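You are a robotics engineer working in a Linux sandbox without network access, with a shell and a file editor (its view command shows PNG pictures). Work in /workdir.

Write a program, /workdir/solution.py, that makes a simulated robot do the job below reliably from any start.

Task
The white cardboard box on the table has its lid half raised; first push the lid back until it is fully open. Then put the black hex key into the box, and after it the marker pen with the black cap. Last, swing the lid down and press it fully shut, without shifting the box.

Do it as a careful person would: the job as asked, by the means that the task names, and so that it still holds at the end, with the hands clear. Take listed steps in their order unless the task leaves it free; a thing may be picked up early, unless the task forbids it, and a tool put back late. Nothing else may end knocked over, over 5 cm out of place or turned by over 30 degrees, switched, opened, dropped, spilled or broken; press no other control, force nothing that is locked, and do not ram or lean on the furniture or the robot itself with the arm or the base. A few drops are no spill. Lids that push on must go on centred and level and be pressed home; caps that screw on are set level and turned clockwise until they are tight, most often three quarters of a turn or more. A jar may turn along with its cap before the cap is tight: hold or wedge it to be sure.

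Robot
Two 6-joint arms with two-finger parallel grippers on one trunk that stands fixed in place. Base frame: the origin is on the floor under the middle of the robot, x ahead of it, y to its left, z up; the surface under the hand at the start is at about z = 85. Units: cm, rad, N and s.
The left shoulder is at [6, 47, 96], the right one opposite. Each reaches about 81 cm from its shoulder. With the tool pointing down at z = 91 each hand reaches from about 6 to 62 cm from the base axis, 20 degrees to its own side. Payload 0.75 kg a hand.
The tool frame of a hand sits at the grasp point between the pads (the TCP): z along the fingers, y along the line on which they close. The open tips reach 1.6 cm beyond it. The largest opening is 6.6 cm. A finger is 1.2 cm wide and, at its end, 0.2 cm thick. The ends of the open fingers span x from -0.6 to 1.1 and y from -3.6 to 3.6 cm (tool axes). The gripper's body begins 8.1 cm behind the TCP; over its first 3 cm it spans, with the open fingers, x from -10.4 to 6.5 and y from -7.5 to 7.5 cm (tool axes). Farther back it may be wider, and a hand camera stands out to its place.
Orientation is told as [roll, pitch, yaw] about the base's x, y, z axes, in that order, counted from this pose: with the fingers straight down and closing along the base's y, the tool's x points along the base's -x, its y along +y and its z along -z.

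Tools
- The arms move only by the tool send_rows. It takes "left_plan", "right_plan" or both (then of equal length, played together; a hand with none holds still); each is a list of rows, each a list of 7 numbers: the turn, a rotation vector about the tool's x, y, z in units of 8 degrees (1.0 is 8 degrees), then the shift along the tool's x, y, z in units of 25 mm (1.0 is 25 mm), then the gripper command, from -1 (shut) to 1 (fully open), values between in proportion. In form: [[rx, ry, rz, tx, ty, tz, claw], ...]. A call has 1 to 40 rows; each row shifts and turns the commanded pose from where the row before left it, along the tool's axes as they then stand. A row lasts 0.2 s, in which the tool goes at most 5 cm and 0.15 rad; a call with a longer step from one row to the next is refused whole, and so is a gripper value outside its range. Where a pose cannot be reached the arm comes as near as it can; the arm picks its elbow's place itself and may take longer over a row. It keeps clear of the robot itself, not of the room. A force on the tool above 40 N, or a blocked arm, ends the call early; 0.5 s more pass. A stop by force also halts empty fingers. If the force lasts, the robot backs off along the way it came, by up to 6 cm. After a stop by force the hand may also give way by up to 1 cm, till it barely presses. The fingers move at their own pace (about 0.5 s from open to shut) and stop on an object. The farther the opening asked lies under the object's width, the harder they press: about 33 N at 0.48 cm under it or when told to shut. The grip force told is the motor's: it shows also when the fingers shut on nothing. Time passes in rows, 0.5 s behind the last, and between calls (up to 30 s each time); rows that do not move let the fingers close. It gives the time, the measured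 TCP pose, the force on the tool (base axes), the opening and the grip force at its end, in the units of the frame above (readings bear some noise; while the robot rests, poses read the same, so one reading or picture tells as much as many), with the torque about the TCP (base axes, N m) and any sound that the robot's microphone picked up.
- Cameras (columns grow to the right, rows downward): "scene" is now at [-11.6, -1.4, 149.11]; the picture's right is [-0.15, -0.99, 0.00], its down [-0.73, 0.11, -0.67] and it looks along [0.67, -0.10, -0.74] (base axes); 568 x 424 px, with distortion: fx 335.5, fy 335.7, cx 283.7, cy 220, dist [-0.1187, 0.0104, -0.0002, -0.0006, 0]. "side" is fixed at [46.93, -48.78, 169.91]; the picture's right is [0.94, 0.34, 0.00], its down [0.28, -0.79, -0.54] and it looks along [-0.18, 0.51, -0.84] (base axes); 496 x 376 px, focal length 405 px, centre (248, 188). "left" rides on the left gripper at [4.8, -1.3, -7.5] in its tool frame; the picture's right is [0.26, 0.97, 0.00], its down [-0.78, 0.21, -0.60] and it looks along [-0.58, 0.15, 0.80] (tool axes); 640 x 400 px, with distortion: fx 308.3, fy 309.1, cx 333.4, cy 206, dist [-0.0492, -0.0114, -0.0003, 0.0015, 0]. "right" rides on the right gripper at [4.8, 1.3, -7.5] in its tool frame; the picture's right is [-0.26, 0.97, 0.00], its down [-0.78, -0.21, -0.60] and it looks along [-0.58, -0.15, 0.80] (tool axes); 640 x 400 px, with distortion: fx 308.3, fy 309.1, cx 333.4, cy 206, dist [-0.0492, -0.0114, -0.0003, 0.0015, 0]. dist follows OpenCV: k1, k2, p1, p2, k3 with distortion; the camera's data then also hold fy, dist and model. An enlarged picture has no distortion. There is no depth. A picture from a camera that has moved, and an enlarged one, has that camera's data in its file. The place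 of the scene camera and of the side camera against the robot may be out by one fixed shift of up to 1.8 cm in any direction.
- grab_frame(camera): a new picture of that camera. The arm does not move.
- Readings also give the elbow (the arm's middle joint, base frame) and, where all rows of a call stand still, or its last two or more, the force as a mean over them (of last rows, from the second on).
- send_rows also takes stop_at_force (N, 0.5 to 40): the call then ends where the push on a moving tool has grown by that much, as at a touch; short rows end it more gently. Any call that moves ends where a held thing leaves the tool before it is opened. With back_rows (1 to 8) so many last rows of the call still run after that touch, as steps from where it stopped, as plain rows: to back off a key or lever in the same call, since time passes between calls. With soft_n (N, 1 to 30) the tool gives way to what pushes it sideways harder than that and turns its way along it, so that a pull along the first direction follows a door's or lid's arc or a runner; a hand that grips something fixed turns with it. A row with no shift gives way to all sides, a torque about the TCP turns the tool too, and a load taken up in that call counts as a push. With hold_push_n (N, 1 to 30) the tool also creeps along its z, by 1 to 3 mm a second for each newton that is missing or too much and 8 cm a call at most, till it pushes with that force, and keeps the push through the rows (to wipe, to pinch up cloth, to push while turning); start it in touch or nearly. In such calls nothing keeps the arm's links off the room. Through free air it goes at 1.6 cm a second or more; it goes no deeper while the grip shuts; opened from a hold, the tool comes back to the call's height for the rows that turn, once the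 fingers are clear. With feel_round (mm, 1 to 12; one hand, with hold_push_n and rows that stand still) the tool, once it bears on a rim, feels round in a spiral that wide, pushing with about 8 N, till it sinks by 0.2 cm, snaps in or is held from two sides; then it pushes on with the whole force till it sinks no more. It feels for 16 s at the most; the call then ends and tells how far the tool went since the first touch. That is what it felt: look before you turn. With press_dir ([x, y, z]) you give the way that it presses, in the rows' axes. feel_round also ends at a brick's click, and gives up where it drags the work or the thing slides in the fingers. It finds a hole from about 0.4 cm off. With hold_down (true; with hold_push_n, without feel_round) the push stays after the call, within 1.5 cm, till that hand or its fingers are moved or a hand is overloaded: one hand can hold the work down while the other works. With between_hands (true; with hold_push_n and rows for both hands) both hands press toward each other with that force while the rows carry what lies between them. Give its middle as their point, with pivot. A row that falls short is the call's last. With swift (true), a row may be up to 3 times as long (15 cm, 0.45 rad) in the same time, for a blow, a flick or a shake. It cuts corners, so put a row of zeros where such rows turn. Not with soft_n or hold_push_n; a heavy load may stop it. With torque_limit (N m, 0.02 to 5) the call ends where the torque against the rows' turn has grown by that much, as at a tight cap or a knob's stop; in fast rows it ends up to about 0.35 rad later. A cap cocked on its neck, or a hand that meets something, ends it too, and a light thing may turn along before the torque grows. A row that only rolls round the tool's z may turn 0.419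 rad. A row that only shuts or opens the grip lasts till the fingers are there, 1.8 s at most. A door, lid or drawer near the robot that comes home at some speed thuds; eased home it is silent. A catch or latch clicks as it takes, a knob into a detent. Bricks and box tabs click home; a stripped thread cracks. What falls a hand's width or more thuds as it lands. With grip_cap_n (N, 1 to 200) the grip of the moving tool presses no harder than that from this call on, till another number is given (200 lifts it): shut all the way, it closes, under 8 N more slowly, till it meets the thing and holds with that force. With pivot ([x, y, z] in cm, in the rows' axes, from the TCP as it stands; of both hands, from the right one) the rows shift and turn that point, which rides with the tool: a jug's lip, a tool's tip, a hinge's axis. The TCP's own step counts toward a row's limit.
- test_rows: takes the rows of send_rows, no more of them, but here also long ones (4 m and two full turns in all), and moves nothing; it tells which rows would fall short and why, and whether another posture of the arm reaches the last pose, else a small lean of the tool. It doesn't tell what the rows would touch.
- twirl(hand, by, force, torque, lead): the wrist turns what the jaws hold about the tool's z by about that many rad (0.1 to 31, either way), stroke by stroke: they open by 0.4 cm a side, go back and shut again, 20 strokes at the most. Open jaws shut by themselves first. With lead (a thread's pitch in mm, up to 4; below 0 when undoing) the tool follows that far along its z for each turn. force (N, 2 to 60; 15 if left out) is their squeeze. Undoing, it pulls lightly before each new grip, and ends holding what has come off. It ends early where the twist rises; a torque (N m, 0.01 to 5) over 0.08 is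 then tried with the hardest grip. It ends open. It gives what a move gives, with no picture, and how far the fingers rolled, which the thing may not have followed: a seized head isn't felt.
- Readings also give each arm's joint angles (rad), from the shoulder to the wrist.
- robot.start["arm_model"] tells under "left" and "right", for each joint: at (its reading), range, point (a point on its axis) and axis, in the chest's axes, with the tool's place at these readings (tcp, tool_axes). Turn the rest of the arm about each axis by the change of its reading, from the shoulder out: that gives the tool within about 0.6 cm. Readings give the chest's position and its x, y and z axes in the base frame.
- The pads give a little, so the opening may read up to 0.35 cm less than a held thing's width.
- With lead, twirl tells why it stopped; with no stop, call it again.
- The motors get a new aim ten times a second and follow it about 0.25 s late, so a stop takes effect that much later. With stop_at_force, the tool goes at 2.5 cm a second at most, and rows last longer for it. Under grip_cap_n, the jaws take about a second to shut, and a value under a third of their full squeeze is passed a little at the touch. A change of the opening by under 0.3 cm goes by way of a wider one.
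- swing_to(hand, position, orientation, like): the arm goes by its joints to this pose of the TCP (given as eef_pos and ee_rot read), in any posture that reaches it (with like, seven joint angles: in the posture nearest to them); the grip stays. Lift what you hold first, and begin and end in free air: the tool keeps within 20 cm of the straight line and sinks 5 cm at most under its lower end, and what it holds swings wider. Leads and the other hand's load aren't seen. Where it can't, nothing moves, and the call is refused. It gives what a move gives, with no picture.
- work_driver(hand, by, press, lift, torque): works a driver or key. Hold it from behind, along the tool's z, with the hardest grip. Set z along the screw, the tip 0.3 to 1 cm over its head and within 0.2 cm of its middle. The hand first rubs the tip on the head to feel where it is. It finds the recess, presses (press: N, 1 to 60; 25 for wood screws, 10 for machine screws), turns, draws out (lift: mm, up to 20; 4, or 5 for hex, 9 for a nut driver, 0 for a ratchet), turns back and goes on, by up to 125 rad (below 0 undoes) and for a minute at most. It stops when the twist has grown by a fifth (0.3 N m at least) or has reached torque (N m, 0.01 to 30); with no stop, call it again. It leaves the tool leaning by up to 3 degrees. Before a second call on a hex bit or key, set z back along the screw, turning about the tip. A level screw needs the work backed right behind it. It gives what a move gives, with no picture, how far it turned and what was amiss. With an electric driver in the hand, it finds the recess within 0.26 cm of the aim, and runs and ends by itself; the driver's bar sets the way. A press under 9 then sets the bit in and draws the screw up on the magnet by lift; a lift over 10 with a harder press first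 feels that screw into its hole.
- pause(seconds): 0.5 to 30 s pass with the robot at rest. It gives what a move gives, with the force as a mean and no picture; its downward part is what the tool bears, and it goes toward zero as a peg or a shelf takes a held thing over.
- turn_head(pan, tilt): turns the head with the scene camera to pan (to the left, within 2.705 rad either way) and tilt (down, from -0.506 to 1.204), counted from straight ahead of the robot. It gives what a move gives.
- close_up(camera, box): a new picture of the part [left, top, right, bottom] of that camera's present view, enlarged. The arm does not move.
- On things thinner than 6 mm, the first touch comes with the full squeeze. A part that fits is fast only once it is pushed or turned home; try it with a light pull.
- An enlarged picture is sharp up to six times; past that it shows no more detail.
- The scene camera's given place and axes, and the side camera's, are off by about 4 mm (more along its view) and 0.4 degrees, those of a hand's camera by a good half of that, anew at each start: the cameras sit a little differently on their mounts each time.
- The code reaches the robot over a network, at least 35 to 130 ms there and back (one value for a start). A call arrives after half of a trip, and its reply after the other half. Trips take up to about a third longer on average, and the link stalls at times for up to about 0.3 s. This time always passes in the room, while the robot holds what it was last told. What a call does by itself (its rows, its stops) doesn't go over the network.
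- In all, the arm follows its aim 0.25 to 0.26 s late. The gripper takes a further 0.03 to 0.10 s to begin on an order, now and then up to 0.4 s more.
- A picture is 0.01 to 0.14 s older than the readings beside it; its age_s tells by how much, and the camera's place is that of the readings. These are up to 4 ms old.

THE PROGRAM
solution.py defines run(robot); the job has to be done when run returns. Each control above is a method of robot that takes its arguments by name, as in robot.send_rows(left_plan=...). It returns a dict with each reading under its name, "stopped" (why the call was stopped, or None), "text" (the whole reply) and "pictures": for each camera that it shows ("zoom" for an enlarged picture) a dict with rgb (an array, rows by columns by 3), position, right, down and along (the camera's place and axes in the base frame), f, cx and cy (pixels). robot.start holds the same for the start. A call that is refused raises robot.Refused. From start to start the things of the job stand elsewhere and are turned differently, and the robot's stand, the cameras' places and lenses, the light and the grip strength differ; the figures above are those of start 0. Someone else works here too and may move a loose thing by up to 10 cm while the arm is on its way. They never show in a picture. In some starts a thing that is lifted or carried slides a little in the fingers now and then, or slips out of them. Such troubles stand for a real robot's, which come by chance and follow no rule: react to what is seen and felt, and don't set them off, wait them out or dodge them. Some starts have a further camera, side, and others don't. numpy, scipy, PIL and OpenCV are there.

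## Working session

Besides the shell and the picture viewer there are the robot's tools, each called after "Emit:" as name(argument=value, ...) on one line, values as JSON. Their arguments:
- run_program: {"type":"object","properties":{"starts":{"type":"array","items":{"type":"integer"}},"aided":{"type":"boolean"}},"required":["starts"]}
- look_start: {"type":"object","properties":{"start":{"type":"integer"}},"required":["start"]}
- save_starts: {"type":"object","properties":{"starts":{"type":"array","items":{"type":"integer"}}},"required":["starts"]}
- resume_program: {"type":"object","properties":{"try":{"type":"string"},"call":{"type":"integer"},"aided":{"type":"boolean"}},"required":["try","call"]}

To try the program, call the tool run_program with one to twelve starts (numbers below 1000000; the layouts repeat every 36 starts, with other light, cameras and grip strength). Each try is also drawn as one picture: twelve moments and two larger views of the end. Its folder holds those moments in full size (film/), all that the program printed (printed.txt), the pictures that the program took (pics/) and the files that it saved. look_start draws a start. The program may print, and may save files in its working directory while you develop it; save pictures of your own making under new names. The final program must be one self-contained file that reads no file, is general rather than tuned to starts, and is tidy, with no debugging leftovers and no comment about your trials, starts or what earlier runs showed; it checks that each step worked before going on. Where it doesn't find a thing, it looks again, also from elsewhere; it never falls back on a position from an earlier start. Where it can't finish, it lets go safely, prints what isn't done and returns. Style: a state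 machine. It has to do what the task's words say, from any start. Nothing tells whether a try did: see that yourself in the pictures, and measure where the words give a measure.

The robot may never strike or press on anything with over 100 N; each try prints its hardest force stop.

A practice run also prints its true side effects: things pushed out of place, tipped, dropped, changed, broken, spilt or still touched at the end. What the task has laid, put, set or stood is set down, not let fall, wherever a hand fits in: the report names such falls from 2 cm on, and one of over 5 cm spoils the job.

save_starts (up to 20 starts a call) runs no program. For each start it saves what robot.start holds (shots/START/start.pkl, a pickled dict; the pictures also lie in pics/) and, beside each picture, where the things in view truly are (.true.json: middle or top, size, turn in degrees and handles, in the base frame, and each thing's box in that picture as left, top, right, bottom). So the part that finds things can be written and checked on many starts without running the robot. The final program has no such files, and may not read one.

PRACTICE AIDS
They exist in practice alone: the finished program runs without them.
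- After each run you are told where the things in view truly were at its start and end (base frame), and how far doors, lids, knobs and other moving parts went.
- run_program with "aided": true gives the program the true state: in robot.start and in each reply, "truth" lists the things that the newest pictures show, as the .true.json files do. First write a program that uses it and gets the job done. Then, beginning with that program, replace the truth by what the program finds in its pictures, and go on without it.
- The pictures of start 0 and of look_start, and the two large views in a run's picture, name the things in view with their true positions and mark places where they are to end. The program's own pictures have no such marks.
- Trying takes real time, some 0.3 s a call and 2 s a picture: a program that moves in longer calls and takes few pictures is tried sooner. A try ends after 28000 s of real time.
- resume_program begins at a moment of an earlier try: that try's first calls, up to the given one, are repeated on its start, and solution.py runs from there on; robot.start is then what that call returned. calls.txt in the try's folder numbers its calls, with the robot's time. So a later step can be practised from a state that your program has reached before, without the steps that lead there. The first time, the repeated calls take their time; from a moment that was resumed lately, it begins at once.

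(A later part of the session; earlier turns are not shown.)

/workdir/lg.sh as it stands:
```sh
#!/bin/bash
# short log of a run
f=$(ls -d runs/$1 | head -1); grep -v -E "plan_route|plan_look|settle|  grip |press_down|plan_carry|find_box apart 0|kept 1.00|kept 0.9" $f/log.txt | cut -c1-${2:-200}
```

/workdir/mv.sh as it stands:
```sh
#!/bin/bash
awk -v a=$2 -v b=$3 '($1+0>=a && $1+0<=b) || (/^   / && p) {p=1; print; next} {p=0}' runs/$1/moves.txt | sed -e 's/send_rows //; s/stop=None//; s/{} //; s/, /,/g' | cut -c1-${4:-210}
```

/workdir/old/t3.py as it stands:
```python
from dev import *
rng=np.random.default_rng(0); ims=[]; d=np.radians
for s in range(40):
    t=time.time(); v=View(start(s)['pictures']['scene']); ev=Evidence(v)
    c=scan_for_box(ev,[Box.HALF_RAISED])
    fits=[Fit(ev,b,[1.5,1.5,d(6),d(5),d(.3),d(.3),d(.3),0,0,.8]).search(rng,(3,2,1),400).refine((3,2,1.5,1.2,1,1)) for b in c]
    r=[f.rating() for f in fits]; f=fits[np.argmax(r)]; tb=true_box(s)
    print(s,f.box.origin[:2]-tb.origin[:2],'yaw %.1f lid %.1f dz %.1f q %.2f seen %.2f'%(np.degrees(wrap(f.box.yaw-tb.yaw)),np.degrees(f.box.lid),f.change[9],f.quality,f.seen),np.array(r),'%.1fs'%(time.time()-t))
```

```bash
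cd /workdir && cat src/f_bench.py src/c_box.py
```

```text
# ---------------------------------------------------------------- the rest of the table

def bare_table(view, box, loose):
    """The pixels that show table, empty but for the loose things: the smooth, even stretch that the box stands on."""
    light, warm, redness = view.tones(1.3)
    slope = np.hypot(*(cv2.Sobel(light, cv2.CV_32F, *order, scale=0.125) for order in ((1, 0), (0, 1))))
    card = box.silhouette(view)
    smooth = (slope < 0.025) & view.valid & ~card
    around = smooth & grow(card, 40) & ~grow(card, 8)
    around &= light >= np.percentile(light[around], 40)
    usual = [np.median(tone[around]) for tone in (light, warm, redness)]
    plain = smooth & (light > usual[0] - 0.6) & (np.abs(warm - usual[1]) < 0.13) & (np.abs(redness - usual[2]) < 0.09)
    plain = (shrink(grow(plain, 1), 1) & (slope < 0.04) | loose) & ~card
    labels, _ = ndimage.label(shrink(plain, 6))
    touching = np.bincount(labels[around | loose], minlength=labels.max() + 1)
    touching[0] = 0
    return grow((touching > 0.05 * touching.max())[labels], 9) & plain


class Bench:
    """The table as one look shows it: the box, the things, the bare places and the room that clutter may fill."""

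    CORNER, CELLS = np.array([0.0, -85.0, TABLE]), (100, 170, 30)
    TALLEST, RIM, FARTHEST = 13, 3.3, 74

    def __init__(self, box, view, things):
        self.view, self.box, self.things = view, box, things
        cells = self.CORNER + np.moveaxis(np.indices(self.CELLS), 0, -1)
        self.places = cells[:, :, 0]
        pixels = view.project(cells[:, :, :self.TALLEST + 1])
        card, loose = box.silhouette(view), np.zeros_like(view.valid)
        for thing in things.values():
            loose |= thing.cover(view, 1.5)
        bare = bare_table(view, box, loose)
        self.bare = view.lookup(bare, pixels[:, :, 0], False)
        self.behind_box = view.lookup(card, pixels[:, :, 0], False)
        # Clutter stands on the table, so it can only fill columns that look cluttered all the way down.
        clutter = grow(shrink(~bare & ~grow(card, 7), 2), 2)
        self.filled = np.zeros(self.CELLS, bool)
        self.filled[:, :, :self.TALLEST + 1] = np.logical_and.accumulate(view.lookup(clutter, pixels, True), axis=2)
        self.front = int(np.median(self.bare.argmax(axis=0)[self.bare.any(axis=0)]))
        self.edge = self.front - self.RIM
        self.filled[:self.front + 2] = False
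        self._fields = {}

    def _cells(self, points):
        return tuple(np.moveaxis(np.rint(points - self.CORNER).astype(int).clip(0, np.array(self.CELLS) - 1), -1, 0))

    def _field(self, without):
        """Distances from clutter in space, and from the edge of the bare table, with one thing left out."""
        if without not in self._fields:
            filled = self.filled.copy()
            for kind, thing in self.things.items():
                if kind is not without and not self.in_box(thing):
                    filled[self._cells(thing.points)] = True
                    filled[self._cells(thing.points + kind.radius * UP)] = True
            self._fields[without] = (ndimage.distance_transform_edt(~filled) - 0.5,
                                     ndimage.distance_transform_edt(self.bare & ~filled.any(axis=2)) - 0.5)
        return self._fields[without]

    def in_box(self, thing):
        return self.box.outside(self.box.to_local(thing.points)).max() < 0.5

    def clutter_gaps(self, points, without=None):
        above = np.maximum(points[..., 2] - TABLE - self.CELLS[2], 0)
        return self._field(without)[0][self._cells(points)] + above

    def bare_around(self, points, without):
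        """How far the table is bare round these points."""
        from_box = self.box.outside(self.box.to_local(points)) - 1.0
        return np.minimum(self._field(without)[1][self._cells(points)[:2]], from_box)

    def note(self, kind, thing):
        """Records where a thing lies now, or with None that it does not lie on the table."""
        self.things = {other: known for other, known in {**self.things, kind: thing}.items() if known is not None}
        self._fields = {}

    def block(self, points):
        self.filled[self._cells(points)] = True
        self._fields = {}

    def gaps(self, centres, radii, lid, without=None):
        """The gaps from these balls to the lid, and to the walls and the clutter."""
        local = self.box.to_local(centres).astype(np.float32)
        rest = np.minimum(self.box.wall_gaps(local), self.clutter_gaps(centres, without))
        return self.box.lid_gaps(local, np.float32(lid)) - radii, rest - radii

    def room(self, centres, radii, lid=None, without=None):
        """The least gap from these balls to anything that stands on the table."""
        return np.minimum(*self.gaps(centres, radii, self.box.lid if lid is None else lid, without)).min(axis=-1)


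def height_of(frames, balls):
    """How far the lowest of these balls is above the table."""
    return (frames.axes[..., 2, :] @ balls[:, :3].T - balls[:, 3]).min(axis=-1) + frames.position[..., 2] - TABLE
# ---------------------------------------------------------------- the box

class Box:
    """The box in its own frame: origin under its middle, x along it, y toward the hinge."""

    HALF_LENGTH, HALF_WIDTH, HEIGHT, FLOOR, CARD = 9.65, 5.52, 8.64, 0.33, 0.1
    LID, LID_HALF, FLAP, FLAP_INSET, FLAP_SETBACK = 10.96, 9.76, 1.5, 0.47, 0.12
    HINGE = np.array([0.0, 5.54, 8.7])
    HALF_RAISED, UPRIGHT, TOPPLED, OPEN = np.radians([75, 85, 135, 150])

    def __init__(self, x, y, yaw, lid):
        self.origin = np.array([x, y, TABLE])
        self.yaw, self.lid = yaw, lid
        self.axes = about(UP, yaw)

    def with_lid(self, lid):
        return Box(*self.origin[:2], self.yaw, lid)

    def to_world(self, points):
        return np.asarray(points) @ self.axes.T + self.origin

    def to_local(self, points):
        return (np.asarray(points) - self.origin) @ self.axes

    def apart(self, other):
        """The most that a corner lies off the other box's."""
        return length(self.origin - other.origin) + 11 * abs(wrap(self.yaw - other.yaw))

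    @staticmethod
    def lid_axes(lid):
        """Directions from the hinge to the free edge, and out of the lid's inner face."""
        c, s = np.cos(lid), np.sin(lid)
        return stack(0.0, -c, s), stack(0.0, -s, -c)

    def panels(self):
        """Corner and two sides of each panel: four walls, floor, lid and flap."""
        a, b, h = self.HALF_LENGTH, self.HALF_WIDTH, self.HEIGHT
        out, inner = self.lid_axes(self.lid)
        along, across, up = 2 * a * AHEAD, 2 * b * LEFT, h * UP
        corner = np.array([-a, -b, 0])
        flap = self.HINGE + (self.LID - self.FLAP_SETBACK) * out + (self.FLAP_INSET - a, 0, 0)
        return np.array([
            (corner, along, up), (corner + across, along, up), (corner, across, up), (corner + along, across, up),
            (corner, along, across), (self.HINGE - self.LID_HALF * AHEAD, 2 * self.LID_HALF * AHEAD, self.LID * out),
            (flap, along * (1 - self.FLAP_INSET / a), self.FLAP * inner)])

    def twin_lid(self, eye):
        """The other angle at which the lid's free edge would show at the same place."""
        _, y, z = self.to_local(eye) - self.HINGE - self.LID * self.lid_axes(self.lid)[0]
        return wrap(2 * np.arctan2(z, -y) - self.lid) + np.pi

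    def edges(self, eye):
        """Start and run of each edge; of the walls, those of the faces that are turned to the eye."""
        half, lines = np.array([self.HALF_LENGTH, self.HALF_WIDTH, 0]), []
        signs = np.array([(-1, -1, 0), (1, -1, 0), (1, 1, 0), (-1, 1, 0)])
        for sign, following in zip(signs, np.roll(signs, -1, axis=0)):
            normal, along = (sign + following) / 2, (following - sign) / 2
            inner, inner_corner = eye @ normal < half @ np.abs(normal), (eye * sign < half)[:2].all()
            start, run = sign * half - inner * self.CARD * normal, 2 * half * along
            lines += [(start + inner * self.FLOOR * UP, run), (start + self.HEIGHT * UP, run),
                      (sign * (half - inner_corner * self.CARD), self.HEIGHT * UP)]
        for corner, first, second in self.panels()[5:]:
            lines += [(corner + second, first), (corner, second), (corner + first, second)]
        return np.array(lines)

    def outline(self, spacing, view=None):
        """Points on the edges in the box frame, and the edges' directions there; with a view, those that it shows."""
        eye = 99 * UP if view is None else self.to_local(view.position)
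        points, directions = [], []
        for start, run in self.edges(eye):
            count = max(1, int(round(length(run) / spacing)))
            points.append(start + np.outer((np.arange(count) + 0.5) / count, run))
            directions.append(np.tile(unit(run), (count, 1)))
        points, directions = np.vstack(points), np.vstack(directions)
        seen = slice(None) if view is None else ~self.hides(points, eye)
        return points[seen], directions[seen]

    def hides(self, points, eye):
        """Which points a panel hides from the eye (both in the box frame)."""
        rays = eye - points
        distance, hidden = length(rays), False
        for corner, first, second in self.panels():
            normal = unit(np.cross(first, second))
            gap, rate = (corner - points) @ normal, rays @ normal
            share = gap / np.where(np.abs(rate) < 1e-9, 1e-9, rate)
            hit = points + share[..., None] * rays - corner
            u, v = hit @ first / (first @ first), hit @ second / (second @ second)
            within = (u > 0) & (u < 1) & (v > 0) & (v < 1)
            hidden = hidden | (within & (share * distance > 0.25) & (np.abs(gap) > 0.1) & (share < 1))
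        return hidden

    def silhouette(self, view):
        mask = np.zeros((view.height, view.width), np.uint8)
        for corner, first, second in self.panels():
            quad = self.to_world([corner, corner + first, corner + first + second, corner + second])
            cv2.fillConvexPoly(mask, np.rint(np.clip(view.project(quad), -9e3, 9e3)).astype(np.int32), 1)
        return mask > 0

    def from_lid(self, points, lid):
        """Box-frame points as: along the hinge, out from it, and off the lid's inner face."""
        y, z = points[..., 1] - self.HINGE[1], points[..., 2] - self.HINGE[2]
        c, s = np.cos(lid), np.sin(lid)
        return points[..., 0], z * s - y * c, -y * s - z * c

    def lid_gaps(self, points, lid):
        """How far box-frame points are from the lid and its flap."""
        along, out, off = self.from_lid(points, lid)
        sheet = (out - np.clip(out, 0, self.LID)) ** 2 + off ** 2
        flap = (out - self.LID + self.FLAP_SETBACK) ** 2 + (off - np.clip(off, 0, self.FLAP)) ** 2
        return np.sqrt(np.maximum(np.abs(along) - self.HALF_LENGTH, 0) ** 2 + np.minimum(sheet, flap))

    def under_open_lid(self, points):
        x, y, _ = self.to_local(points).T
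        return (np.abs(x) < self.LID_HALF + 1) & (y > self.HALF_WIDTH) & (y < self.HALF_WIDTH + self.LID)

    def outside(self, points):
        """How far box-frame points lie outside the walls, seen from above; negative is inside."""
        x, y = np.abs(points[..., 0]) - self.HALF_LENGTH, np.abs(points[..., 1]) - self.HALF_WIDTH
        return np.sqrt(np.maximum(x, 0) ** 2 + np.maximum(y, 0) ** 2) + np.minimum(np.maximum(x, y), 0)

    def wall_gaps(self, points):
        return np.sqrt(self.outside(points) ** 2 + np.maximum(points[..., 2] - self.HEIGHT, 0) ** 2)
```

```bash
cd /workdir && cat t23.py; cat t5.py; cat t3.py; cat par.sh; ls runs | tail -20
```

```text
from dev import *
import re
R=Arm(Fake(0),'right').reach; print(R.upper,R.fore,R.hand,R.shoulder)
bins=[40,46,50,53,55,56,57,58,59,60,61]
print('      ',bins)
for f in sorted(sum([glob.glob(f'runs/{p}*/moves.txt') for p in sys.argv[1:]],[])):
    D={'left':[],'right':[]}
    for l in open(f):
        m=re.match(r'(\d+) ([\d.]+) send_rows (\w+) rows=.* p=(\[.*?\]) r=(\[.*?\]) F=(\[.*?\]) o=',l)
        if m:
            p,r,F=np.array(eval(m[4])),eval(m[5]),np.array(eval(m[6])); A=Rotation.from_euler('xyz',r).as_matrix()@POINTING_DOWN
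            sh=np.abs(R.shoulder)*(1,1 if m[3]=='left' else -1,1); d=length(p-R.hand*A[:,2]-sh)
            q=np.arccos(np.clip((d*d-R.upper**2-R.fore**2)/(2*R.upper*R.fore),-1,1)); lev=R.upper*R.fore*np.sin(q)/d
            D[m[3]].append((d,length(F),length(F)*lev/100))
    for h,d in D.items():
        d=np.array(d)
        if len(d): print(f.split('/')[1][:11].ljust(11),h[0],' '.join(f"{d[(d[:,0]>=a)&(d[:,0]<b),1].max():3.0f}" if ((d[:,0]>=a)&(d[:,0]<b)).any() else '  .' for a,b in zip(bins,bins[1:])),' max d %.1f'%d[:,0].max(),' tau p90 %.1f max %.1f'%(np.percentile(d[:,2],90),d[:,2].max()), 'far %.1f'%(d[d[:,0]>53,2].max() if (d[:,0]>53).any() else 0))
from dev import *
from t3 import setup,tthing
def get(s):
    f=sorted(glob.glob(f'runs/013_start{s}/bench_*.pkl')+glob.glob(f'runs/01[12]_start{s}/bench_*.pkl'))
    if not f: return setup(s)
    b,arms=load_bench(f[0])
    if KEY not in b.things:
        k=tthing(KEY,truth(s)); o=b.box.origin-true_box(s).origin
        b=Bench(b.box,b.view,{**b.things,KEY:Thing(KEY,*(k.frame.position+o)[:2],k.yaw,1)})
    return b,arms
def legs(c): return ''.join(a.name[0] + ('' if l == Box.OPEN else "'") for a, l in c.legs)
def why(b,c,th):
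    g=c.grip; kind=th.kind; arm,lid=c.legs[0]
    fr=tool_frame(c.put); pk=tool_frame(c.pick)
    gp=b.room(*arm.reach.filled(pk,hand_balls(approach_opening(kind))),lid,kind).min()
    out=f'{kind.name[0]}:{legs(c)} c{c.cost:.1f} g'+','.join(f'{x:.1f}' for x in c.grip)+f' gap{gp:.1f}'
    if len(c.legs)==1:
        fall=(tool_frame(c.put[0])@grip_frame(th,g).inverse()).to_world(th.core)[:,2].mean()-85-Box.FLOOR-kind.radius
        gap=b.room(*arm.reach.filled(fr,hand_balls(release_opening(kind))),Box.OPEN,kind).min()
        out+=f' FALL{fall:.1f} gap{gap:.1f} r{arm.reach.slack(fr).min():.1f}'
    else: out+=f'->{c.spot.frame.position[0]:.0f},{c.spot.frame.position[1]:.0f}'
    return out+' | '
if __name__=='__main__':
  for s in map(int,sys.argv[1:]):
    b,arms=get(s); d=np.radians; t0=time.time()
    r=Fake(s); j=Job(r); j.arms=arms; j.bench=b; line=f'{s}: '
    for k in range(12):
        if len(j.stowed)==2: break
        st=j.next_action()
        if st is State.OPEN: b.box=b.box.with_lid(Box.OPEN); line+='OPEN | '; continue
        c=j.carry; kind=j.kind
        if c is None: line+='FAIL | '; j.stowed.append(kind); b.note(kind,None); continue
        line+=why(b,c,b.things[kind]); b.note(kind,c.spot)
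        if len(c.legs)==1: j.stowed.append(kind); b.note(kind,None)
        else: j.tries[kind]+=1; j.hints[kind]=c.numbers[-5:]
    print(line+f'{time.time()-t0:.0f}s',flush=True)
from dev import *
def tthing(kind,T):
    t=T[kind.name][0]; yaw=np.radians(t['yaw']); c=np.array(t['centre'])-about(UP,yaw)@(0,1.55*(kind is KEY),0)
    return Thing(kind,c[0],c[1],yaw,1)
def setup(s):
    """bench with true places; clutter from the truth of the car and ramps"""
    r=Fake(s); v=View(r.start['pictures']['scene']); T=truth(s); box=true_box(s)
    f=Fit(Evidence(v),box,[0,0,0,.05,.003,.003,.003,1.5,1.5,.3]).search((3,2,1),400).refine((3,2,1.5,1.2,1,1)); v=f.view
    things={k:tthing(k,T) for k in (KEY,PEN)}
    arms=[Arm(r,h) for h in ('left','right')]
    # paint the unparked hands out of the picture
    m=np.zeros(v.valid.shape,bool)
    for a in arms:
        c,rad=a.reach.filled(a.frame,hand_balls(6.6)); m|=v.cover(c,rad+1.6)
    m&=grow(v.rgb.max(2)<70,3)
    v=copy.copy(v); good=shrink(bare_table(v,box,np.zeros_like(m)),2)
    blue=(v.rgb[...,2].astype(int)-v.rgb[...,0]>70)
    w=cv2.GaussianBlur(good.astype(np.float32),(0,0),25)[...,None]; fill=cv2.GaussianBlur(v.rgb*good[...,None].astype(np.float32),(0,0),25)/(w+1e-6)
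    v.rgb=np.where((m&~blue)[...,None],fill,v.rgb).astype(np.uint8)
    b=Bench(box,v,things)
    for a in arms: a.looks=1
    return b,arms
if __name__=='__main__':
  for s in map(int,sys.argv[1:]):
    b,arms=setup(s); d=np.radians; line=f'{s}: '
    for lid,ends in ((75,[150]),(150,[65]),(65,[0])):
        b.box=b.box.with_lid(d(lid)); t0=time.time(); st=plan_stroke(b,arms,[d(e) for e in ends])
        p=st.path(); _,_,sl=st._poses(st.numbers[None],8)
        line+=f'{st.arm.name[0]}{"FS"[st.opening==0]} c{st.cost:.2f} sl{sl[0]:.1f} r{st.arm.reach.slack(tool_frame(p)).min():.1f} ln{length(p[:,4:]).max():.1f} {time.time()-t0:.0f}s | '
    print(line,flush=True)
#!/bin/bash
export OMP_NUM_THREADS=1 OPENBLAS_NUM_THREADS=1
s=$1; shift; a=(); b=(); i=0
for x in "$@"; do if (( i%2 )); then b+=($x); else a+=($x); fi; i=$((i+1)); done
python $s ${a[@]} > o1.txt 2>e1.txt & python $s ${b[@]} > o2.txt 2>e2.txt; wait
sort -n -s o1.txt o2.txt; tail -5 e1.txt; cmp -s e1.txt e2.txt || tail -5 e2.txt
020_start7
021_start7
022_start12
023_start7
024_start12
025_start7
026_start7
027_start13
027_start20
027_start6
027_start7
028_start20
029_start7
030_start7
031_start1
031_start3
031_start4
031_start5
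031_start8
031_start9
```

```bash
cd /workdir && python t23.py 031 027 015 016 014 012 && bash lg.sh 031_start8 170 | head -90
```

```text
30.582880832256464 30.003149834642365 19.980993468794292 [  6. -47.  96.]
       [40, 46, 50, 53, 55, 56, 57, 58, 59, 60, 61]
012_start0  l  18  22  26  28  31  29   .   .   .   .  max d 56.5  tau p90 3.6 max 4.0 far 4.0
012_start0  r  17  20  22  24  20   .   .   .   .   .  max d 55.4  tau p90 3.3 max 3.6 far 3.3
012_start2  l  17  20  23  27  26  26   .   .   .   .  max d 56.5  tau p90 3.3 max 3.7 far 3.4
012_start2  r  19  22  25  27  24  27   .   .   .   .  max d 56.3  tau p90 3.5 max 3.8 far 3.7
014_start12 l  18  19  22  23  21  22   .   .   .   .  max d 56.2  tau p90 3.5 max 3.7 far 3.2
014_start12 r   9  13  17   .   .   .   .   .   .   .  max d 51.0  tau p90 2.7 max 2.8 far 0.0
014_start16 l  20  20  25  26   .   .   .   .   .   .  max d 54.5  tau p90 3.7 max 4.0 far 3.6
014_start16 r  17  20  22  25  25  29   .   .   .   .  max d 56.6  tau p90 3.2 max 3.7 far 3.3
014_start25 l  17  23  25  29  30  28   .   .   .   .  max d 56.7  tau p90 3.6 max 4.0 far 4.0
014_start25 r  21  22  26  28  25   .   .   .   .   .  max d 55.2  tau p90 3.7 max 4.1 far 3.7
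014_start7  l  17  21  19  26  27   .   .   .   .   .  max d 55.5  tau p90 3.6 max 3.8 far 3.4
014_start7  r  10  15  19   .   .   .   .   .   .   .  max d 50.7  tau p90 3.1 max 3.1 far 0.0
015_start11 l  20  22  26  31  33  35  34  37  10   .  max d 59.6  tau p90 3.6 max 4.2 far 4.0
015_start11 r  15  20  22  21   .  24   .   .   .   .  max d 56.7  tau p90 3.4 max 3.7 far 3.1
015_start12 l  14  19  23  24  26  28  25  27  10   .  max d 59.2  tau p90 3.1 max 3.5 far 3.3
015_start12 r  16  19  21  24  27  28   .  35  31   .  max d 59.1  tau p90 3.1 max 3.5 far 3.3
015_start6  l  17  22  24  25  25   .   .   .   .   .  max d 55.2  tau p90 3.5 max 3.8 far 3.5
015_start6  r  14  19  21  24  25   .   .   .   .   .  max d 55.4  tau p90 3.3 max 3.3 far 3.1
015_start7  l  19  23  25  29  31  34  35  18   .   .  max d 58.7  tau p90 3.5 max 4.2 far 4.1
015_start7  r  19  22  26  26  24  22  25   .   .   .  max d 57.1  tau p90 3.5 max 4.3 far 3.7
016_start11 l  19  22  26  29  29  30  37   .   .   .  max d 57.7  tau p90 3.5 max 4.0 far 3.9
016_start11 r  14  18  22  25  23   .   .   .   .   .  max d 55.2  tau p90 3.2 max 3.4 far 3.4
016_start12 l  16  19  22  26  27  27  33  35   .   .  max d 58.6  tau p90 3.0 max 3.6 far 3.4
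016_start12 r  16  19  22  24  24   .   .   .   .   .  max d 55.6  tau p90 3.1 max 3.4 far 3.4
016_start6  l  17  21  22  26   .   .   .   .   .   .  max d 54.6  tau p90 3.5 max 3.8 far 3.6
016_start6  r  14  17   .   .   .   .   .   .   .   .  max d 49.6  tau p90 2.9 max 3.0 far 0.0
016_start7  l  19  22  25  24  32  33   .   .   .   .  max d 56.5  tau p90 3.6 max 3.9 far 3.8
016_start7  r  18  21  25  26  29  28  29   .   .   .  max d 57.5  tau p90 3.3 max 4.9 far 3.7
027_start13 l  17  21  25  20   .   .   .   .   .   .  max d 53.8  tau p90 3.6 max 3.8 far 2.9
027_start13 r  18  19  23  26  28  29  34  35   .   .  max d 58.2  tau p90 3.2 max 3.8 far 3.5
027_start20 l  16  19  24  25  22   .   .   .   .   .  max d 55.1  tau p90 3.5 max 3.7 far 3.7
027_start20 r  17  18  22  25  22  24  33  28   .   .  max d 58.1  tau p90 3.2 max 3.7 far 3.3
027_start6  l  17  21  25  28  31   .   .   .   .   .  max d 55.9  tau p90 3.5 max 4.0 far 3.9
027_start6  r  19  22  23  27  24   .   .   .   .   .  max d 55.9  tau p90 3.4 max 3.9 far 3.7
027_start7  l  19  22  25  29  31  32   .   .   .   .  max d 56.7  tau p90 3.6 max 3.9 far 3.8
027_start7  r  17  22  25  26  22   .   .   .   .   .  max d 55.7  tau p90 3.5 max 4.9 far 3.6
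031_start1  l  19  22  25  27  30  31  29   .   .   .  max d 57.6  tau p90 3.5 max 3.9 far 3.8
031_start1  r  15  18  21  21   .   .   .   .   .   .  max d 54.7  tau p90 3.1 max 3.4 far 2.9
031_start3  l  17  19  23  25  26  28  11   .   .   .  max d 57.2  tau p90 3.2 max 3.5 far 3.4
031_start3  r  18  21  24  24   .   .   .   .   .   .  max d 53.7  tau p90 3.5 max 4.0 far 3.3
031_start4  l  17  23  26  30  31  33  32   .   .   .  max d 57.5  tau p90 3.6 max 4.1 far 4.1
031_start4  r  18  21  25  22   .   .   .   .   .   .  max d 54.8  tau p90 3.5 max 4.2 far 2.9
031_start5  l  19  22  26  27  31  32  32   .   .   .  max d 57.3  tau p90 3.6 max 3.9 far 3.7
031_start5  r  16  18  20  22   .   .   .   .   .   .  max d 54.6  tau p90 3.0 max 3.4 far 3.1
031_start8  l  13  17   .   .   .   .   .   .   .   .  max d 49.5  tau p90 3.0 max 3.1 far 0.0
031_start8  r  20  22  27  29  30  27  31  36  38   .  max d 59.6  tau p90 3.8 max 4.2 far 3.9
031_start9  l  19  24  27  29  31  28   .   .   .   .  max d 56.4  tau p90 3.7 max 4.3 far 3.9
031_start9  r  17  20  23  21   .   .   .   .   .   .  max d 53.7  tau p90 3.4 max 3.6 far 2.9
[  0     0s] start ========== cpu 0
[  8    12s] survey ========== cpu 0
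[ 10    12s]   measure_box box [50.2   7.75] yaw 74.4 lid 73.8 | err [-1.1   1.35] -0.6 true lid 74.9 q 0.85 cam [ 0.01 -0.   -0.   -0.   -0.   -0.35] (0.9s)
[ 11    12s]   find marker pen [ 46.67 -42.93] yaw 220 side 1 sc 0.95 | err [-1.83  2.07] -1 z 85.9 (0.6s)
[ 12    12s]   find hex key [ 52.73 -28.16] yaw 89 side 1 sc 1.00 | err [-1.62  1.71] -2 z 85.2 (0.7s)
[ 12    12s] next_action marker pen [ 46.67 -42.93] yaw 220 side 1 sc 0.95 | err [-1.83  2.07] -1 z 85.9 ; hex key [ 52.73 -28.16] yaw 89 side 1 sc 1.00 | err [-1.62  1.7
[ 12    12s]   plan hex key lid 150 rl cost 5.06 grip [ 0.7   0.2  -0.02  2.68] spot [ 37.87 -10.91] (9.4s)
[ 12    12s]   plan hex key lid 74 r'l cost 5.59 grip [0.91 0.29 0.07 2.02] spot [ 41.58 -12.39] (12.0s)
[ 12    12s]   plan marker pen lid 150 rl cost 4.00 grip [ 0.81 -0.04 -0.03  1.38] spot [ 40.35 -12.58] (8.3s)
[ 12    12s]   plan marker pen lid 74 r'l cost 3.91 grip [0.84 0.04 0.   1.06] spot [ 40.24 -11.96] (7.3s)
[ 12    12s] open_lid ========== cpu 40
[ 12    12s]   plan_stroke right to 135 cost 0.47 open 0.0 n [ 1.34  0.02  1.05 -7.37  9.45  0.42  0.08 -0.23 -0.25] (1.3s)
[ 23    59s]   learn right saw [ 5.55  2.13 -4.18] [-1.14  1.26 -0.26] sd [0.19 0.28 0.13] [0.07 0.06 0.07] total [ 5.26  1.78 -3.96] [-1.15  1.26  0.  ] (0.0s)
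[ 32    70s]   learn right saw [-0.08  0.98 -1.74] [-0.08  0.09  0.03] sd [0.21 0.28 0.14] [0.1  0.08 0.09] total [ 3.72  2.68 -5.29] [-1.23  1.32  0.  ] (0.0s)
[ 32    70s]   calibrate q 0.76 seen 0.78 (10.6s)
[ 65   112s] survey ========== cpu 58
[ 74   123s]   measure_box box [50.14  7.74] yaw 74.6 lid 149.7 | err [-1.16  1.34] -0.4 true lid 150.0 q 0.75 cam [ 0. -0. -0.  0.  0.  0.] (0.5s)
[ 75   123s]   find marker pen [ 46.65 -42.92] yaw 220 side 1 sc 0.95 | err [-1.85  2.08] -1 z 85.9 (0.5s)
[ 76   123s]   find hex key [ 52.72 -28.25] yaw 90 side 1 sc 1.00 | err [-1.63  1.62] -1 z 85.2 (0.7s)
[ 76   123s] next_action marker pen [ 46.65 -42.92] yaw 220 side 1 sc 0.95 | err [-1.85  2.08] -1 z 85.9 ; hex key [ 52.72 -28.25] yaw 90 side 1 sc 1.00 | err [-1.63  1.6
[ 76   123s]   plan hex key lid 150 r cost 5.12 grip [ 0.02 -0.65 -0.16  0.54] spot [49.95  8.36] (9.1s)
[ 76   123s] fetch ========== cpu 71
[ 84   147s]   learn right saw [-0.19 -0.58  0.09] [-0.38  0.11 -0.04] sd [0.16 0.22 0.15] [0.09 0.08 0.1 ] total [ 3.51  3.26 -4.77] [-1.42  1.37  0.  ] (0.0s)
[ 84   147s]   calibrate q 0.74 seen 0.91 (3.3s)
[ 90   156s]   look_for hex key [ 52.62 -28.53] yaw 90 side 1 sc 1.00 | err [-1.73  1.35] -1 z 85.2 (0.2s)
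[ 97   166s]   find_again hex key [ 52.53 -28.69] yaw 89 side 1 sc 0.95 | err [-1.82  1.18] -2 z 85.2 (0.0s)
[ 97   166s]   line_up [-0.12  0.    0.   -0.01] (0.1s)
[102   174s]   height right -0.28 (0.0s)
[106   178s]   watch_load marks 740 (0.0s)
[109   182s] set_down ========== cpu 77
[149   221s] PRINT SET_DOWN: the right arm stopped: stopped in row 3 (right hand): the force on the tool passed its limit at 40 N (the readings are from after the stop); 
[149   221s] recover ========== cpu 91
[149   221s] retrace right 31 -> 27
[151   223s] PRINT RECOVER: the right arm stopped: stopped in row 4 (right hand): the force on the tool passed its limit at 40 N (the readings are from after the stop); t
[151   223s] recover ========== cpu 91
[151   223s] retrace right 31 -> 27
[153   226s] PRINT RECOVER: the right arm stopped: stopped in row 3 (right hand): the force on the tool passed its limit at 40 N (the readings are from after the stop); t
[153   226s] recover ========== cpu 91
[153   226s] retrace right 31 -> 27
[155   228s] PRINT RECOVER: the right arm stopped: stopped in row 3 (right hand): the force on the tool passed its limit at 40 N (the readings are from after the stop); t
[155   228s] recover ========== cpu 91
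[155   228s] retrace right 31 -> 27
[157   230s] PRINT RECOVER: the right arm stopped: stopped in row 3 (right hand): the force on the tool passed its limit at 40 N (the readings are from after the stop); t
[157   230s] recover ========== cpu 91
[157   230s] retrace right 31 -> 27
[159   233s] PRINT RECOVER: the right arm stopped: stopped in row 2 (right hand): the force on the tool passed its limit at 40 N (the readings are from after the stop); t
[159   233s] recover ========== cpu 91
[159   233s] retrace right 31 -> 27
[161   235s] PRINT RECOVER: the right arm stopped: stopped in row 4 (right hand): the force on the tool passed its limit at 40 N (the readings are from after the stop); t
[161   235s] recover ========== cpu 91
[161   235s] retrace right 31 -> 27
[163   238s] PRINT RECOVER: the right arm stopped: stopped in row 3 (right hand): the force on the tool passed its limit at 40 N (the readings are from after the stop); t
[163   238s] recover ========== cpu 91
[163   238s] retrace right 31 -> 27
[165   240s] PRINT RECOVER: the right arm stopped: stopped in row 4 (right hand): the force on the tool passed its limit at 40 N (the readings are from after the stop); t
[165   240s] recover ========== cpu 91
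[165   240s] retrace right 31 -> 27
[167   243s] PRINT RECOVER: the right arm stopped: stopped in row 3 (right hand): the force on the tool passed its limit at 40 N (the readings are from after the stop); t
[167   243s] recover ========== cpu 91
[167   243s] retrace right 31 -> 27
[169   245s] PRINT RECOVER: the right arm stopped: stopped in row 3 (right hand): the force on the tool passed its limit at 40 N (the readings are from after the stop); t
[169   245s] recover ========== cpu 91
[169   245s] retrace right 31 -> 27
[171   247s] PRINT RECOVER: the right arm stopped: stopped in row 3 (right hand): the force on the tool passed its limit at 40 N (the readings are from after the stop); t
[171   247s] recover ========== cpu 91
[171   247s] retrace right 31 -> 27
[173   250s] PRINT RECOVER: the right arm stopped: stopped in row 4 (right hand): the force on the tool passed its limit at 40 N (the readings are from after the stop); t
[173   250s] recover ========== cpu 91
[173   250s] retrace right 31 -> 27
[175   252s] PRINT RECOVER: the right arm stopped: stopped in row 4 (right hand): the force on the tool passed its limit at 40 N (the readings are from after the stop); t
[175   252s] recover ========== cpu 91
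[175   252s] retrace right 31 -> 27
[177   255s] PRINT RECOVER: the right arm stopped: stopped in row 5 (right hand): the force on the tool passed its limit at 40 N (the readings are from after the stop); t
[177   255s] recover ========== cpu 91
[177   255s] retrace right 31 -> 27
[179   258s] PRINT RECOVER: the right arm stopped: stopped in row 3 (right hand): the force on the tool passed its limit at 40 N (the readings are from after the stop); t
[179   258s] recover ========== cpu 91
[179   258s] retrace right 31 -> 27
[181   260s] PRINT RECOVER: the right arm stopped: stopped in row 3 (right hand): the force on the tool passed its limit at 40 N (the readings are from after the stop); t
[181   260s] recover ========== cpu 91
[181   260s] retrace right 31 -> 27
[183   263s] PRINT RECOVER: the right arm stopped: stopped in row 5 (right hand): the force on the tool passed its limit at 40 N (the readings are from after the stop); t
[183   263s] recover ========== cpu 91
[183   263s] retrace right 31 -> 27
[185   265s] PRINT RECOVER: the right arm stopped: stopped in row 3 (right hand): the force on the tool passed its limit at 40 N (the readings are from after the stop); t
[185   265s] PRINT Giving up after too many tries at RECOVER.
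[185   265s] finish ========== cpu 91
[185   265s] recover ========== cpu 91
[185   265s] retrace right 31 -> 27
[187   268s] PRINT FINISH: the right arm stopped: stopped in row 4 (right hand): the force on the tool passed its limit at 40 N (the readings are from after the stop); th
```

```bash
cd /workdir && bash mv.sh 031_start5 40 62 230; bash lg.sh 031_start5 170 | head -40
```

```text
40 61.0 left rows=3 p=[49.38,23.45,104.36] r=[0.381,-0.431,-2.222] F=[4.3,-0.6,8.3] o=0.0 g=19.2  lid=74.9 box=[54.4,19.0,89.3] key=[49.1,-7.9,85.2] pen=[49.8,-27.8,85.9]
41 62.0 left rows=2 p=[49.32,22.72,103.42] r=[0.373,-0.429,-2.222] F=[0.3,1.4,5.2] o=0.0 g=18.7  lid=74.9 box=[54.4,19.0,89.3] key=[49.1,-7.9,85.2] pen=[49.8,-27.8,85.9]
42 62.8 left rows=1 p=[49.37,22.76,103.31] r=[0.372,-0.426,-2.22] F=[-3.6,1.9,2.8] o=0.0 g=18.8  lid=74.9 box=[54.4,19.0,89.3] key=[49.1,-7.9,85.2] pen=[49.8,-27.8,85.9]
43 63.6 left rows=1 p=[49.41,22.77,103.17] r=[0.368,-0.426,-2.22] F=[-16.7,3.8,-5.5] o=0.0 g=18.5  lid=74.9 box=[54.4,19.0,89.3] key=[49.1,-7.9,85.2] pen=[49.8,-27.8,85.9]
44 64.3 left rows=1 p=[49.46,22.77,103.21] r=[0.37,-0.426,-2.218] F=[-7.3,2.5,-0.9] o=0.0 g=18.5  lid=74.9 box=[54.4,19.0,89.3] key=[49.1,-7.9,85.2] pen=[49.8,-27.8,85.9]
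45 65.2 left rows=1 p=[49.59,22.86,103.3] r=[0.379,-0.426,-2.225] F=[-4.6,0.8,-1.6] o=0.0 g=18.3  lid=74.9 box=[54.4,19.0,89.3] key=[49.1,-7.9,85.2] pen=[49.8,-27.8,85.9]
46 66.4 left rows=3 p=[49.15,22.03,103.25] r=[0.366,-0.431,-2.213] F=[-3.4,3.1,-3.9] o=0.0 g=18.4  lid=74.9 box=[54.4,19.0,89.3] key=[49.1,-7.9,85.2] pen=[49.8,-27.8,85.9]
47 67.8 left rows=4 p=[48.77,20.54,104.09] r=[0.393,-0.356,-2.229] F=[20.2,-6.6,5.0] o=0.0 g=18.6  lid=75.5 box=[54.4,19.0,89.3] key=[49.1,-7.9,85.2] pen=[49.8,-27.8,85.9]
48 69.1 left rows=4 p=[47.89,19.36,104.68] r=[0.412,-0.265,-2.229] F=[19.2,-7.9,6.7] o=0.0 g=18.8  lid=82.9 box=[54.4,19.0,89.3] key=[49.1,-7.9,85.2] pen=[49.8,-27.8,85.9]
49 70.4 left rows=3 p=[47.09,17.98,104.97] r=[0.433,-0.161,-2.236] F=[17.1,-9.2,6.1] o=0.0 g=18.4  lid=90.9 box=[54.4,19.0,89.3] key=[49.1,-7.9,85.2] pen=[49.8,-27.8,85.9]
50 71.8 left rows=3 p=[46.51,16.71,105.23] r=[0.452,-0.061,-2.236] F=[14.9,-9.0,6.0] o=0.0 g=18.3  lid=97.6 box=[54.4,19.0,89.3] key=[49.1,-7.9,85.2] pen=[49.8,-27.8,85.9]
51 73.2 left rows=3 p=[45.87,15.44,105.34] r=[0.468,0.035,-2.243] F=[13.6,-11.0,7.8] o=0.0 g=18.8  lid=104.5 box=[54.4,19.0,89.3] key=[49.1,-7.9,85.2] pen=[49.8,-27.8,85.9]
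52 74.5 left rows=4 p=[45.19,14.23,105.34] r=[0.489,0.129,-2.236] F=[6.7,-5.5,7.2] o=0.0 g=19.1  lid=110.7 box=[54.3,18.9,89.3] key=[49.1,-7.9,85.2] pen=[49.8,-27.8,85.9]
53 75.9 left rows=4 p=[44.5,12.73,104.89] r=[0.51,0.224,-2.236] F=[4.2,-4.1,10.4] o=0.0 g=18.6  lid=119.5 box=[54.4,19.0,89.3] key=[49.1,-7.9,85.2] pen=[49.8,-27.8,85.9]
54 77.2 left rows=3 p=[44.38,12.21,103.19] r=[0.482,0.297,-2.236] F=[-3.0,5.5,0.4] o=0.0 g=18.8  lid=150.0 box=[55.4,20.0,89.3] key=[49.1,-7.9,85.2] pen=[49.8,-27.8,85.9]
55 78.4 left rows=3 p=[43.96,11.33,103.46] r=[0.51,0.354,-2.232] F=[2.1,-2.2,6.2] o=0.0 g=19.1  lid=150.0 box=[55.4,20.0,89.3] key=[49.1,-7.9,85.2] pen=[49.8,-27.8,85.9]
56 79.6 left rows=3 p=[44.32,12.25,103.17] r=[0.477,0.361,-2.25] F=[-3.7,2.5,-4.3] o=0.0 g=18.5  lid=150.0 box=[55.4,20.0,89.3] key=[49.1,-7.9,85.2] pen=[49.8,-27.8,85.9]
57 81.1 left rows=5 p=[43.71,12.57,104.55] r=[0.468,0.368,-2.243] F=[-1.1,3.0,-9.9] o=0.0 g=18.5  lid=150.0 box=[55.4,20.0,89.3] key=[49.1,-7.9,85.2] pen=[49.8,-27.8,85.9]
58 82.5 left rows=4 p=[42.87,12.46,106.79] r=[0.499,0.356,-2.237] F=[1.3,0.5,-7.2] o=0.0 g=18.8  lid=150.0 box=[55.4,20.0,89.3] key=[49.1,-7.9,85.2] pen=[49.8,-27.8,85.9]
59 83.5 left rows=2 p=[42.22,12.59,107.57] r=[0.497,0.356,-2.238] F=[-0.5,2.1,-9.2] o=0.0 g=18.5  lid=150.0 box=[55.4,20.0,89.3] key=[49.1,-7.9,85.2] pen=[49.8,-27.8,85.9]
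60 85.3 left rows=4 p=[40.4,17.65,110.58] r=[0.473,0.314,-2.248] F=[11.0,-13.1,5.5] o=0.0 g=18.7  lid=150.0 box=[55.4,20.0,89.3] key=[49.1,-7.9,85.2] pen=[49.8,-27.8,85.9]
61 86.9 left rows=5 p=[38.24,23.92,111.15] r=[0.434,0.103,-1.855] F=[9.7,-10.4,6.5] o=0.0 g=19.0  lid=150.0 box=[55.4,20.0,89.3] key=[49.1,-7.9,85.2] pen=[49.8,-27.8,85.9]
62 88.5 left rows=5 p=[36.09,29.63,112.38] r=[0.346,-0.07,-1.442] F=[11.2,-8.6,6.8] o=0.0 g=19.1  lid=150.0 box=[55.4,20.0,89.3] key=[49.1,-7.9,85.2] pen=[49.8,-27.8,85.9]
[  0     0s] start ========== cpu 0
[  8    11s] survey ========== cpu 0
[ 10    11s]   measure_box box [53.52 18.58] yaw 156.0 lid 74.8 | err [-0.88 -0.42] -0.0 true lid 74.9 q 0.87 cam [-0.   -0.    0.    0.    0.   -0.96] (0.8s)
[ 11    11s]   find marker pen [ 48.96 -28.13] yaw 180 side 1 sc 1.00 | err [-0.84 -0.33] -2 z 85.9 (0.5s)
[ 12    11s]   find hex key [47.54 -9.58] yaw 346 side 1 sc 1.00 | err [-1.19 -0.18] 0 z 85.2 (0.5s)
[ 12    11s] next_action marker pen [ 48.96 -28.13] yaw 180 side 1 sc 1.00 | err [-0.84 -0.33] -2 z 85.9 ; hex key [47.54 -9.58] yaw 346 side 1 sc 1.00 | err [-1.19 -0.18
[ 12    11s]   plan hex key lid 150 l cost 2.68 grip [ 0.   -0.62 -0.13  0.2 ] spot [55.37 16.67] (1.6s)
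[ 12    11s]   plan marker pen lid 150 rl cost 3.53 grip [ 0.53 -0.07 -0.08  1.21] spot [41.   -2.95] (3.7s)
[ 12    11s]   plan marker pen lid 75 r'l cost 3.58 grip [0.38 0.2  0.05 1.7 ] spot [41.   -4.09] (3.6s)
[ 12    11s] open_lid ========== cpu 12
[ 12    11s]   plan_stroke left to 135 cost 0.26 open 0.0 n [-2.06  0.06 -0.59  6.04  9.7  -0.17  0.51  0.54 -0.01] (1.3s)
[ 23    38s]   learn left saw [-3.58  1.96  4.55] [-1.47 -0.28 -0.83] sd [0.25 0.18 0.13] [0.06 0.08 0.08] total [-3.17  1.95  4.24] [-1.42 -0.36  0.  ] (0.0s)
[ 30    46s]   learn left saw [ 0.74 -0.15  0.1 ] [-0.01 -0.21 -0.6 ] sd [0.23 0.2  0.13] [0.07 0.09 0.09] total [-2.85  2.12  3.9 ] [-1.4  -0.47  0.  ] (0.0s)
[ 30    46s]   calibrate q 0.86 seen 0.68 (10.5s)
[ 59    84s] survey ========== cpu 28
[ 67    94s]   find_box apart 1.9 q 0.74 seen 0.99 (1.3s)
[ 68    94s]   measure_box box [54.5 19.6] yaw 153.0 lid 150.4 | err [-0.9 -0.4] 0.0 true lid 150.0 q 0.80 cam [ 0. -0.  0.  0.  0.  0.] (0.5s)
[ 69    94s]   find marker pen [ 48.97 -28.15] yaw 180 side 1 sc 1.00 | err [-0.83 -0.35] -2 z 85.9 (0.5s)
[ 70    94s]   find hex key [47.61 -9.56] yaw 347 side 1 sc 1.00 | err [-1.12 -0.15] 1 z 85.2 (0.5s)
[ 70    94s] next_action marker pen [ 48.97 -28.15] yaw 180 side 1 sc 1.00 | err [-0.83 -0.35] -2 z 85.9 ; hex key [47.61 -9.56] yaw 347 side 1 sc 1.00 | err [-1.12 -0.15
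[ 70    94s]   plan hex key lid 150 l cost 2.77 grip [ 0.   -0.65 -0.14  0.41] spot [54.18 18.99] (7.0s)
[ 70    94s] fetch ========== cpu 38
[ 76   112s]   learn left saw [-0.41 -0.15  0.03] [ 0.46 -0.33 -0.14] sd [0.24 0.18 0.14] [0.07 0.11 0.07] total [-2.82  2.71  3.73] [-1.12 -0.68  0.  ] (0.0s)
[ 76   112s]   calibrate q 0.79 seen 0.95 (1.5s)
[ 89   130s]   look_for hex key [ 46.32 -10.62] yaw 345 side 1 sc 0.98 | err [-2.4  -1.22] -1 z 85.2 (0.2s)
[101   146s]   find_again hex key [ 46.73 -10.6 ] yaw 345 side 1 sc 0.95 | err [-2.   -1.19] -1 z 85.2 (0.0s)
[101   146s]   line_up [ 0.04  0.15  0.   -0.01] (0.0s)
[110   157s]   height left 0.36 (0.0s)
[114   162s]   watch_load marks 772 (0.0s)
[117   166s] set_down ========== cpu 56
[175   230s]   look_for hex key [54.12 19.18] yaw 331 side 1 sc 1.00 | err [-1.42 -0.76] 0 z 85.6 (0.1s)
[175   230s] PRINT The hex key lies in the box.
[175   230s] survey ========== cpu 80
[183   240s]   measure_box box [54.5 19.6] yaw 153.0 lid 150.5 | err [-0.9 -0.4] 0.0 true lid 150.0 q 0.82 cam [ 0. -0.  0. -0.  0.  0.] (0.6s)
[184   240s]   find marker pen [ 48.93 -28.2 ] yaw 181 side 1 sc 1.00 | err [-0.87 -0.4 ] -1 z 85.9 (0.5s)
[184   240s] next_action marker pen [ 48.93 -28.2 ] yaw 181 side 1 sc 1.00 | err [-0.87 -0.4 ] -1 z 85.9
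[184   240s]   plan marker pen lid 150 rl cost 2.96 grip [0.72 0.21 0.08 1.21] spot [44.15 -4.4 ] (4.2s)
[184   240s] fetch ========== cpu 87
[194   259s]   learn right saw [-1.93 -0.8   2.09] [-1.08 -0.39 -0.87] sd [0.21 0.19 0.14] [0.06 0.1  0.1 ] total [-2.08 -0.51  2.05] [-1.01 -0.39  0.  ] (0.0s)
[194   259s]   calibrate q 0.78 seen 0.96 (3.2s)
```

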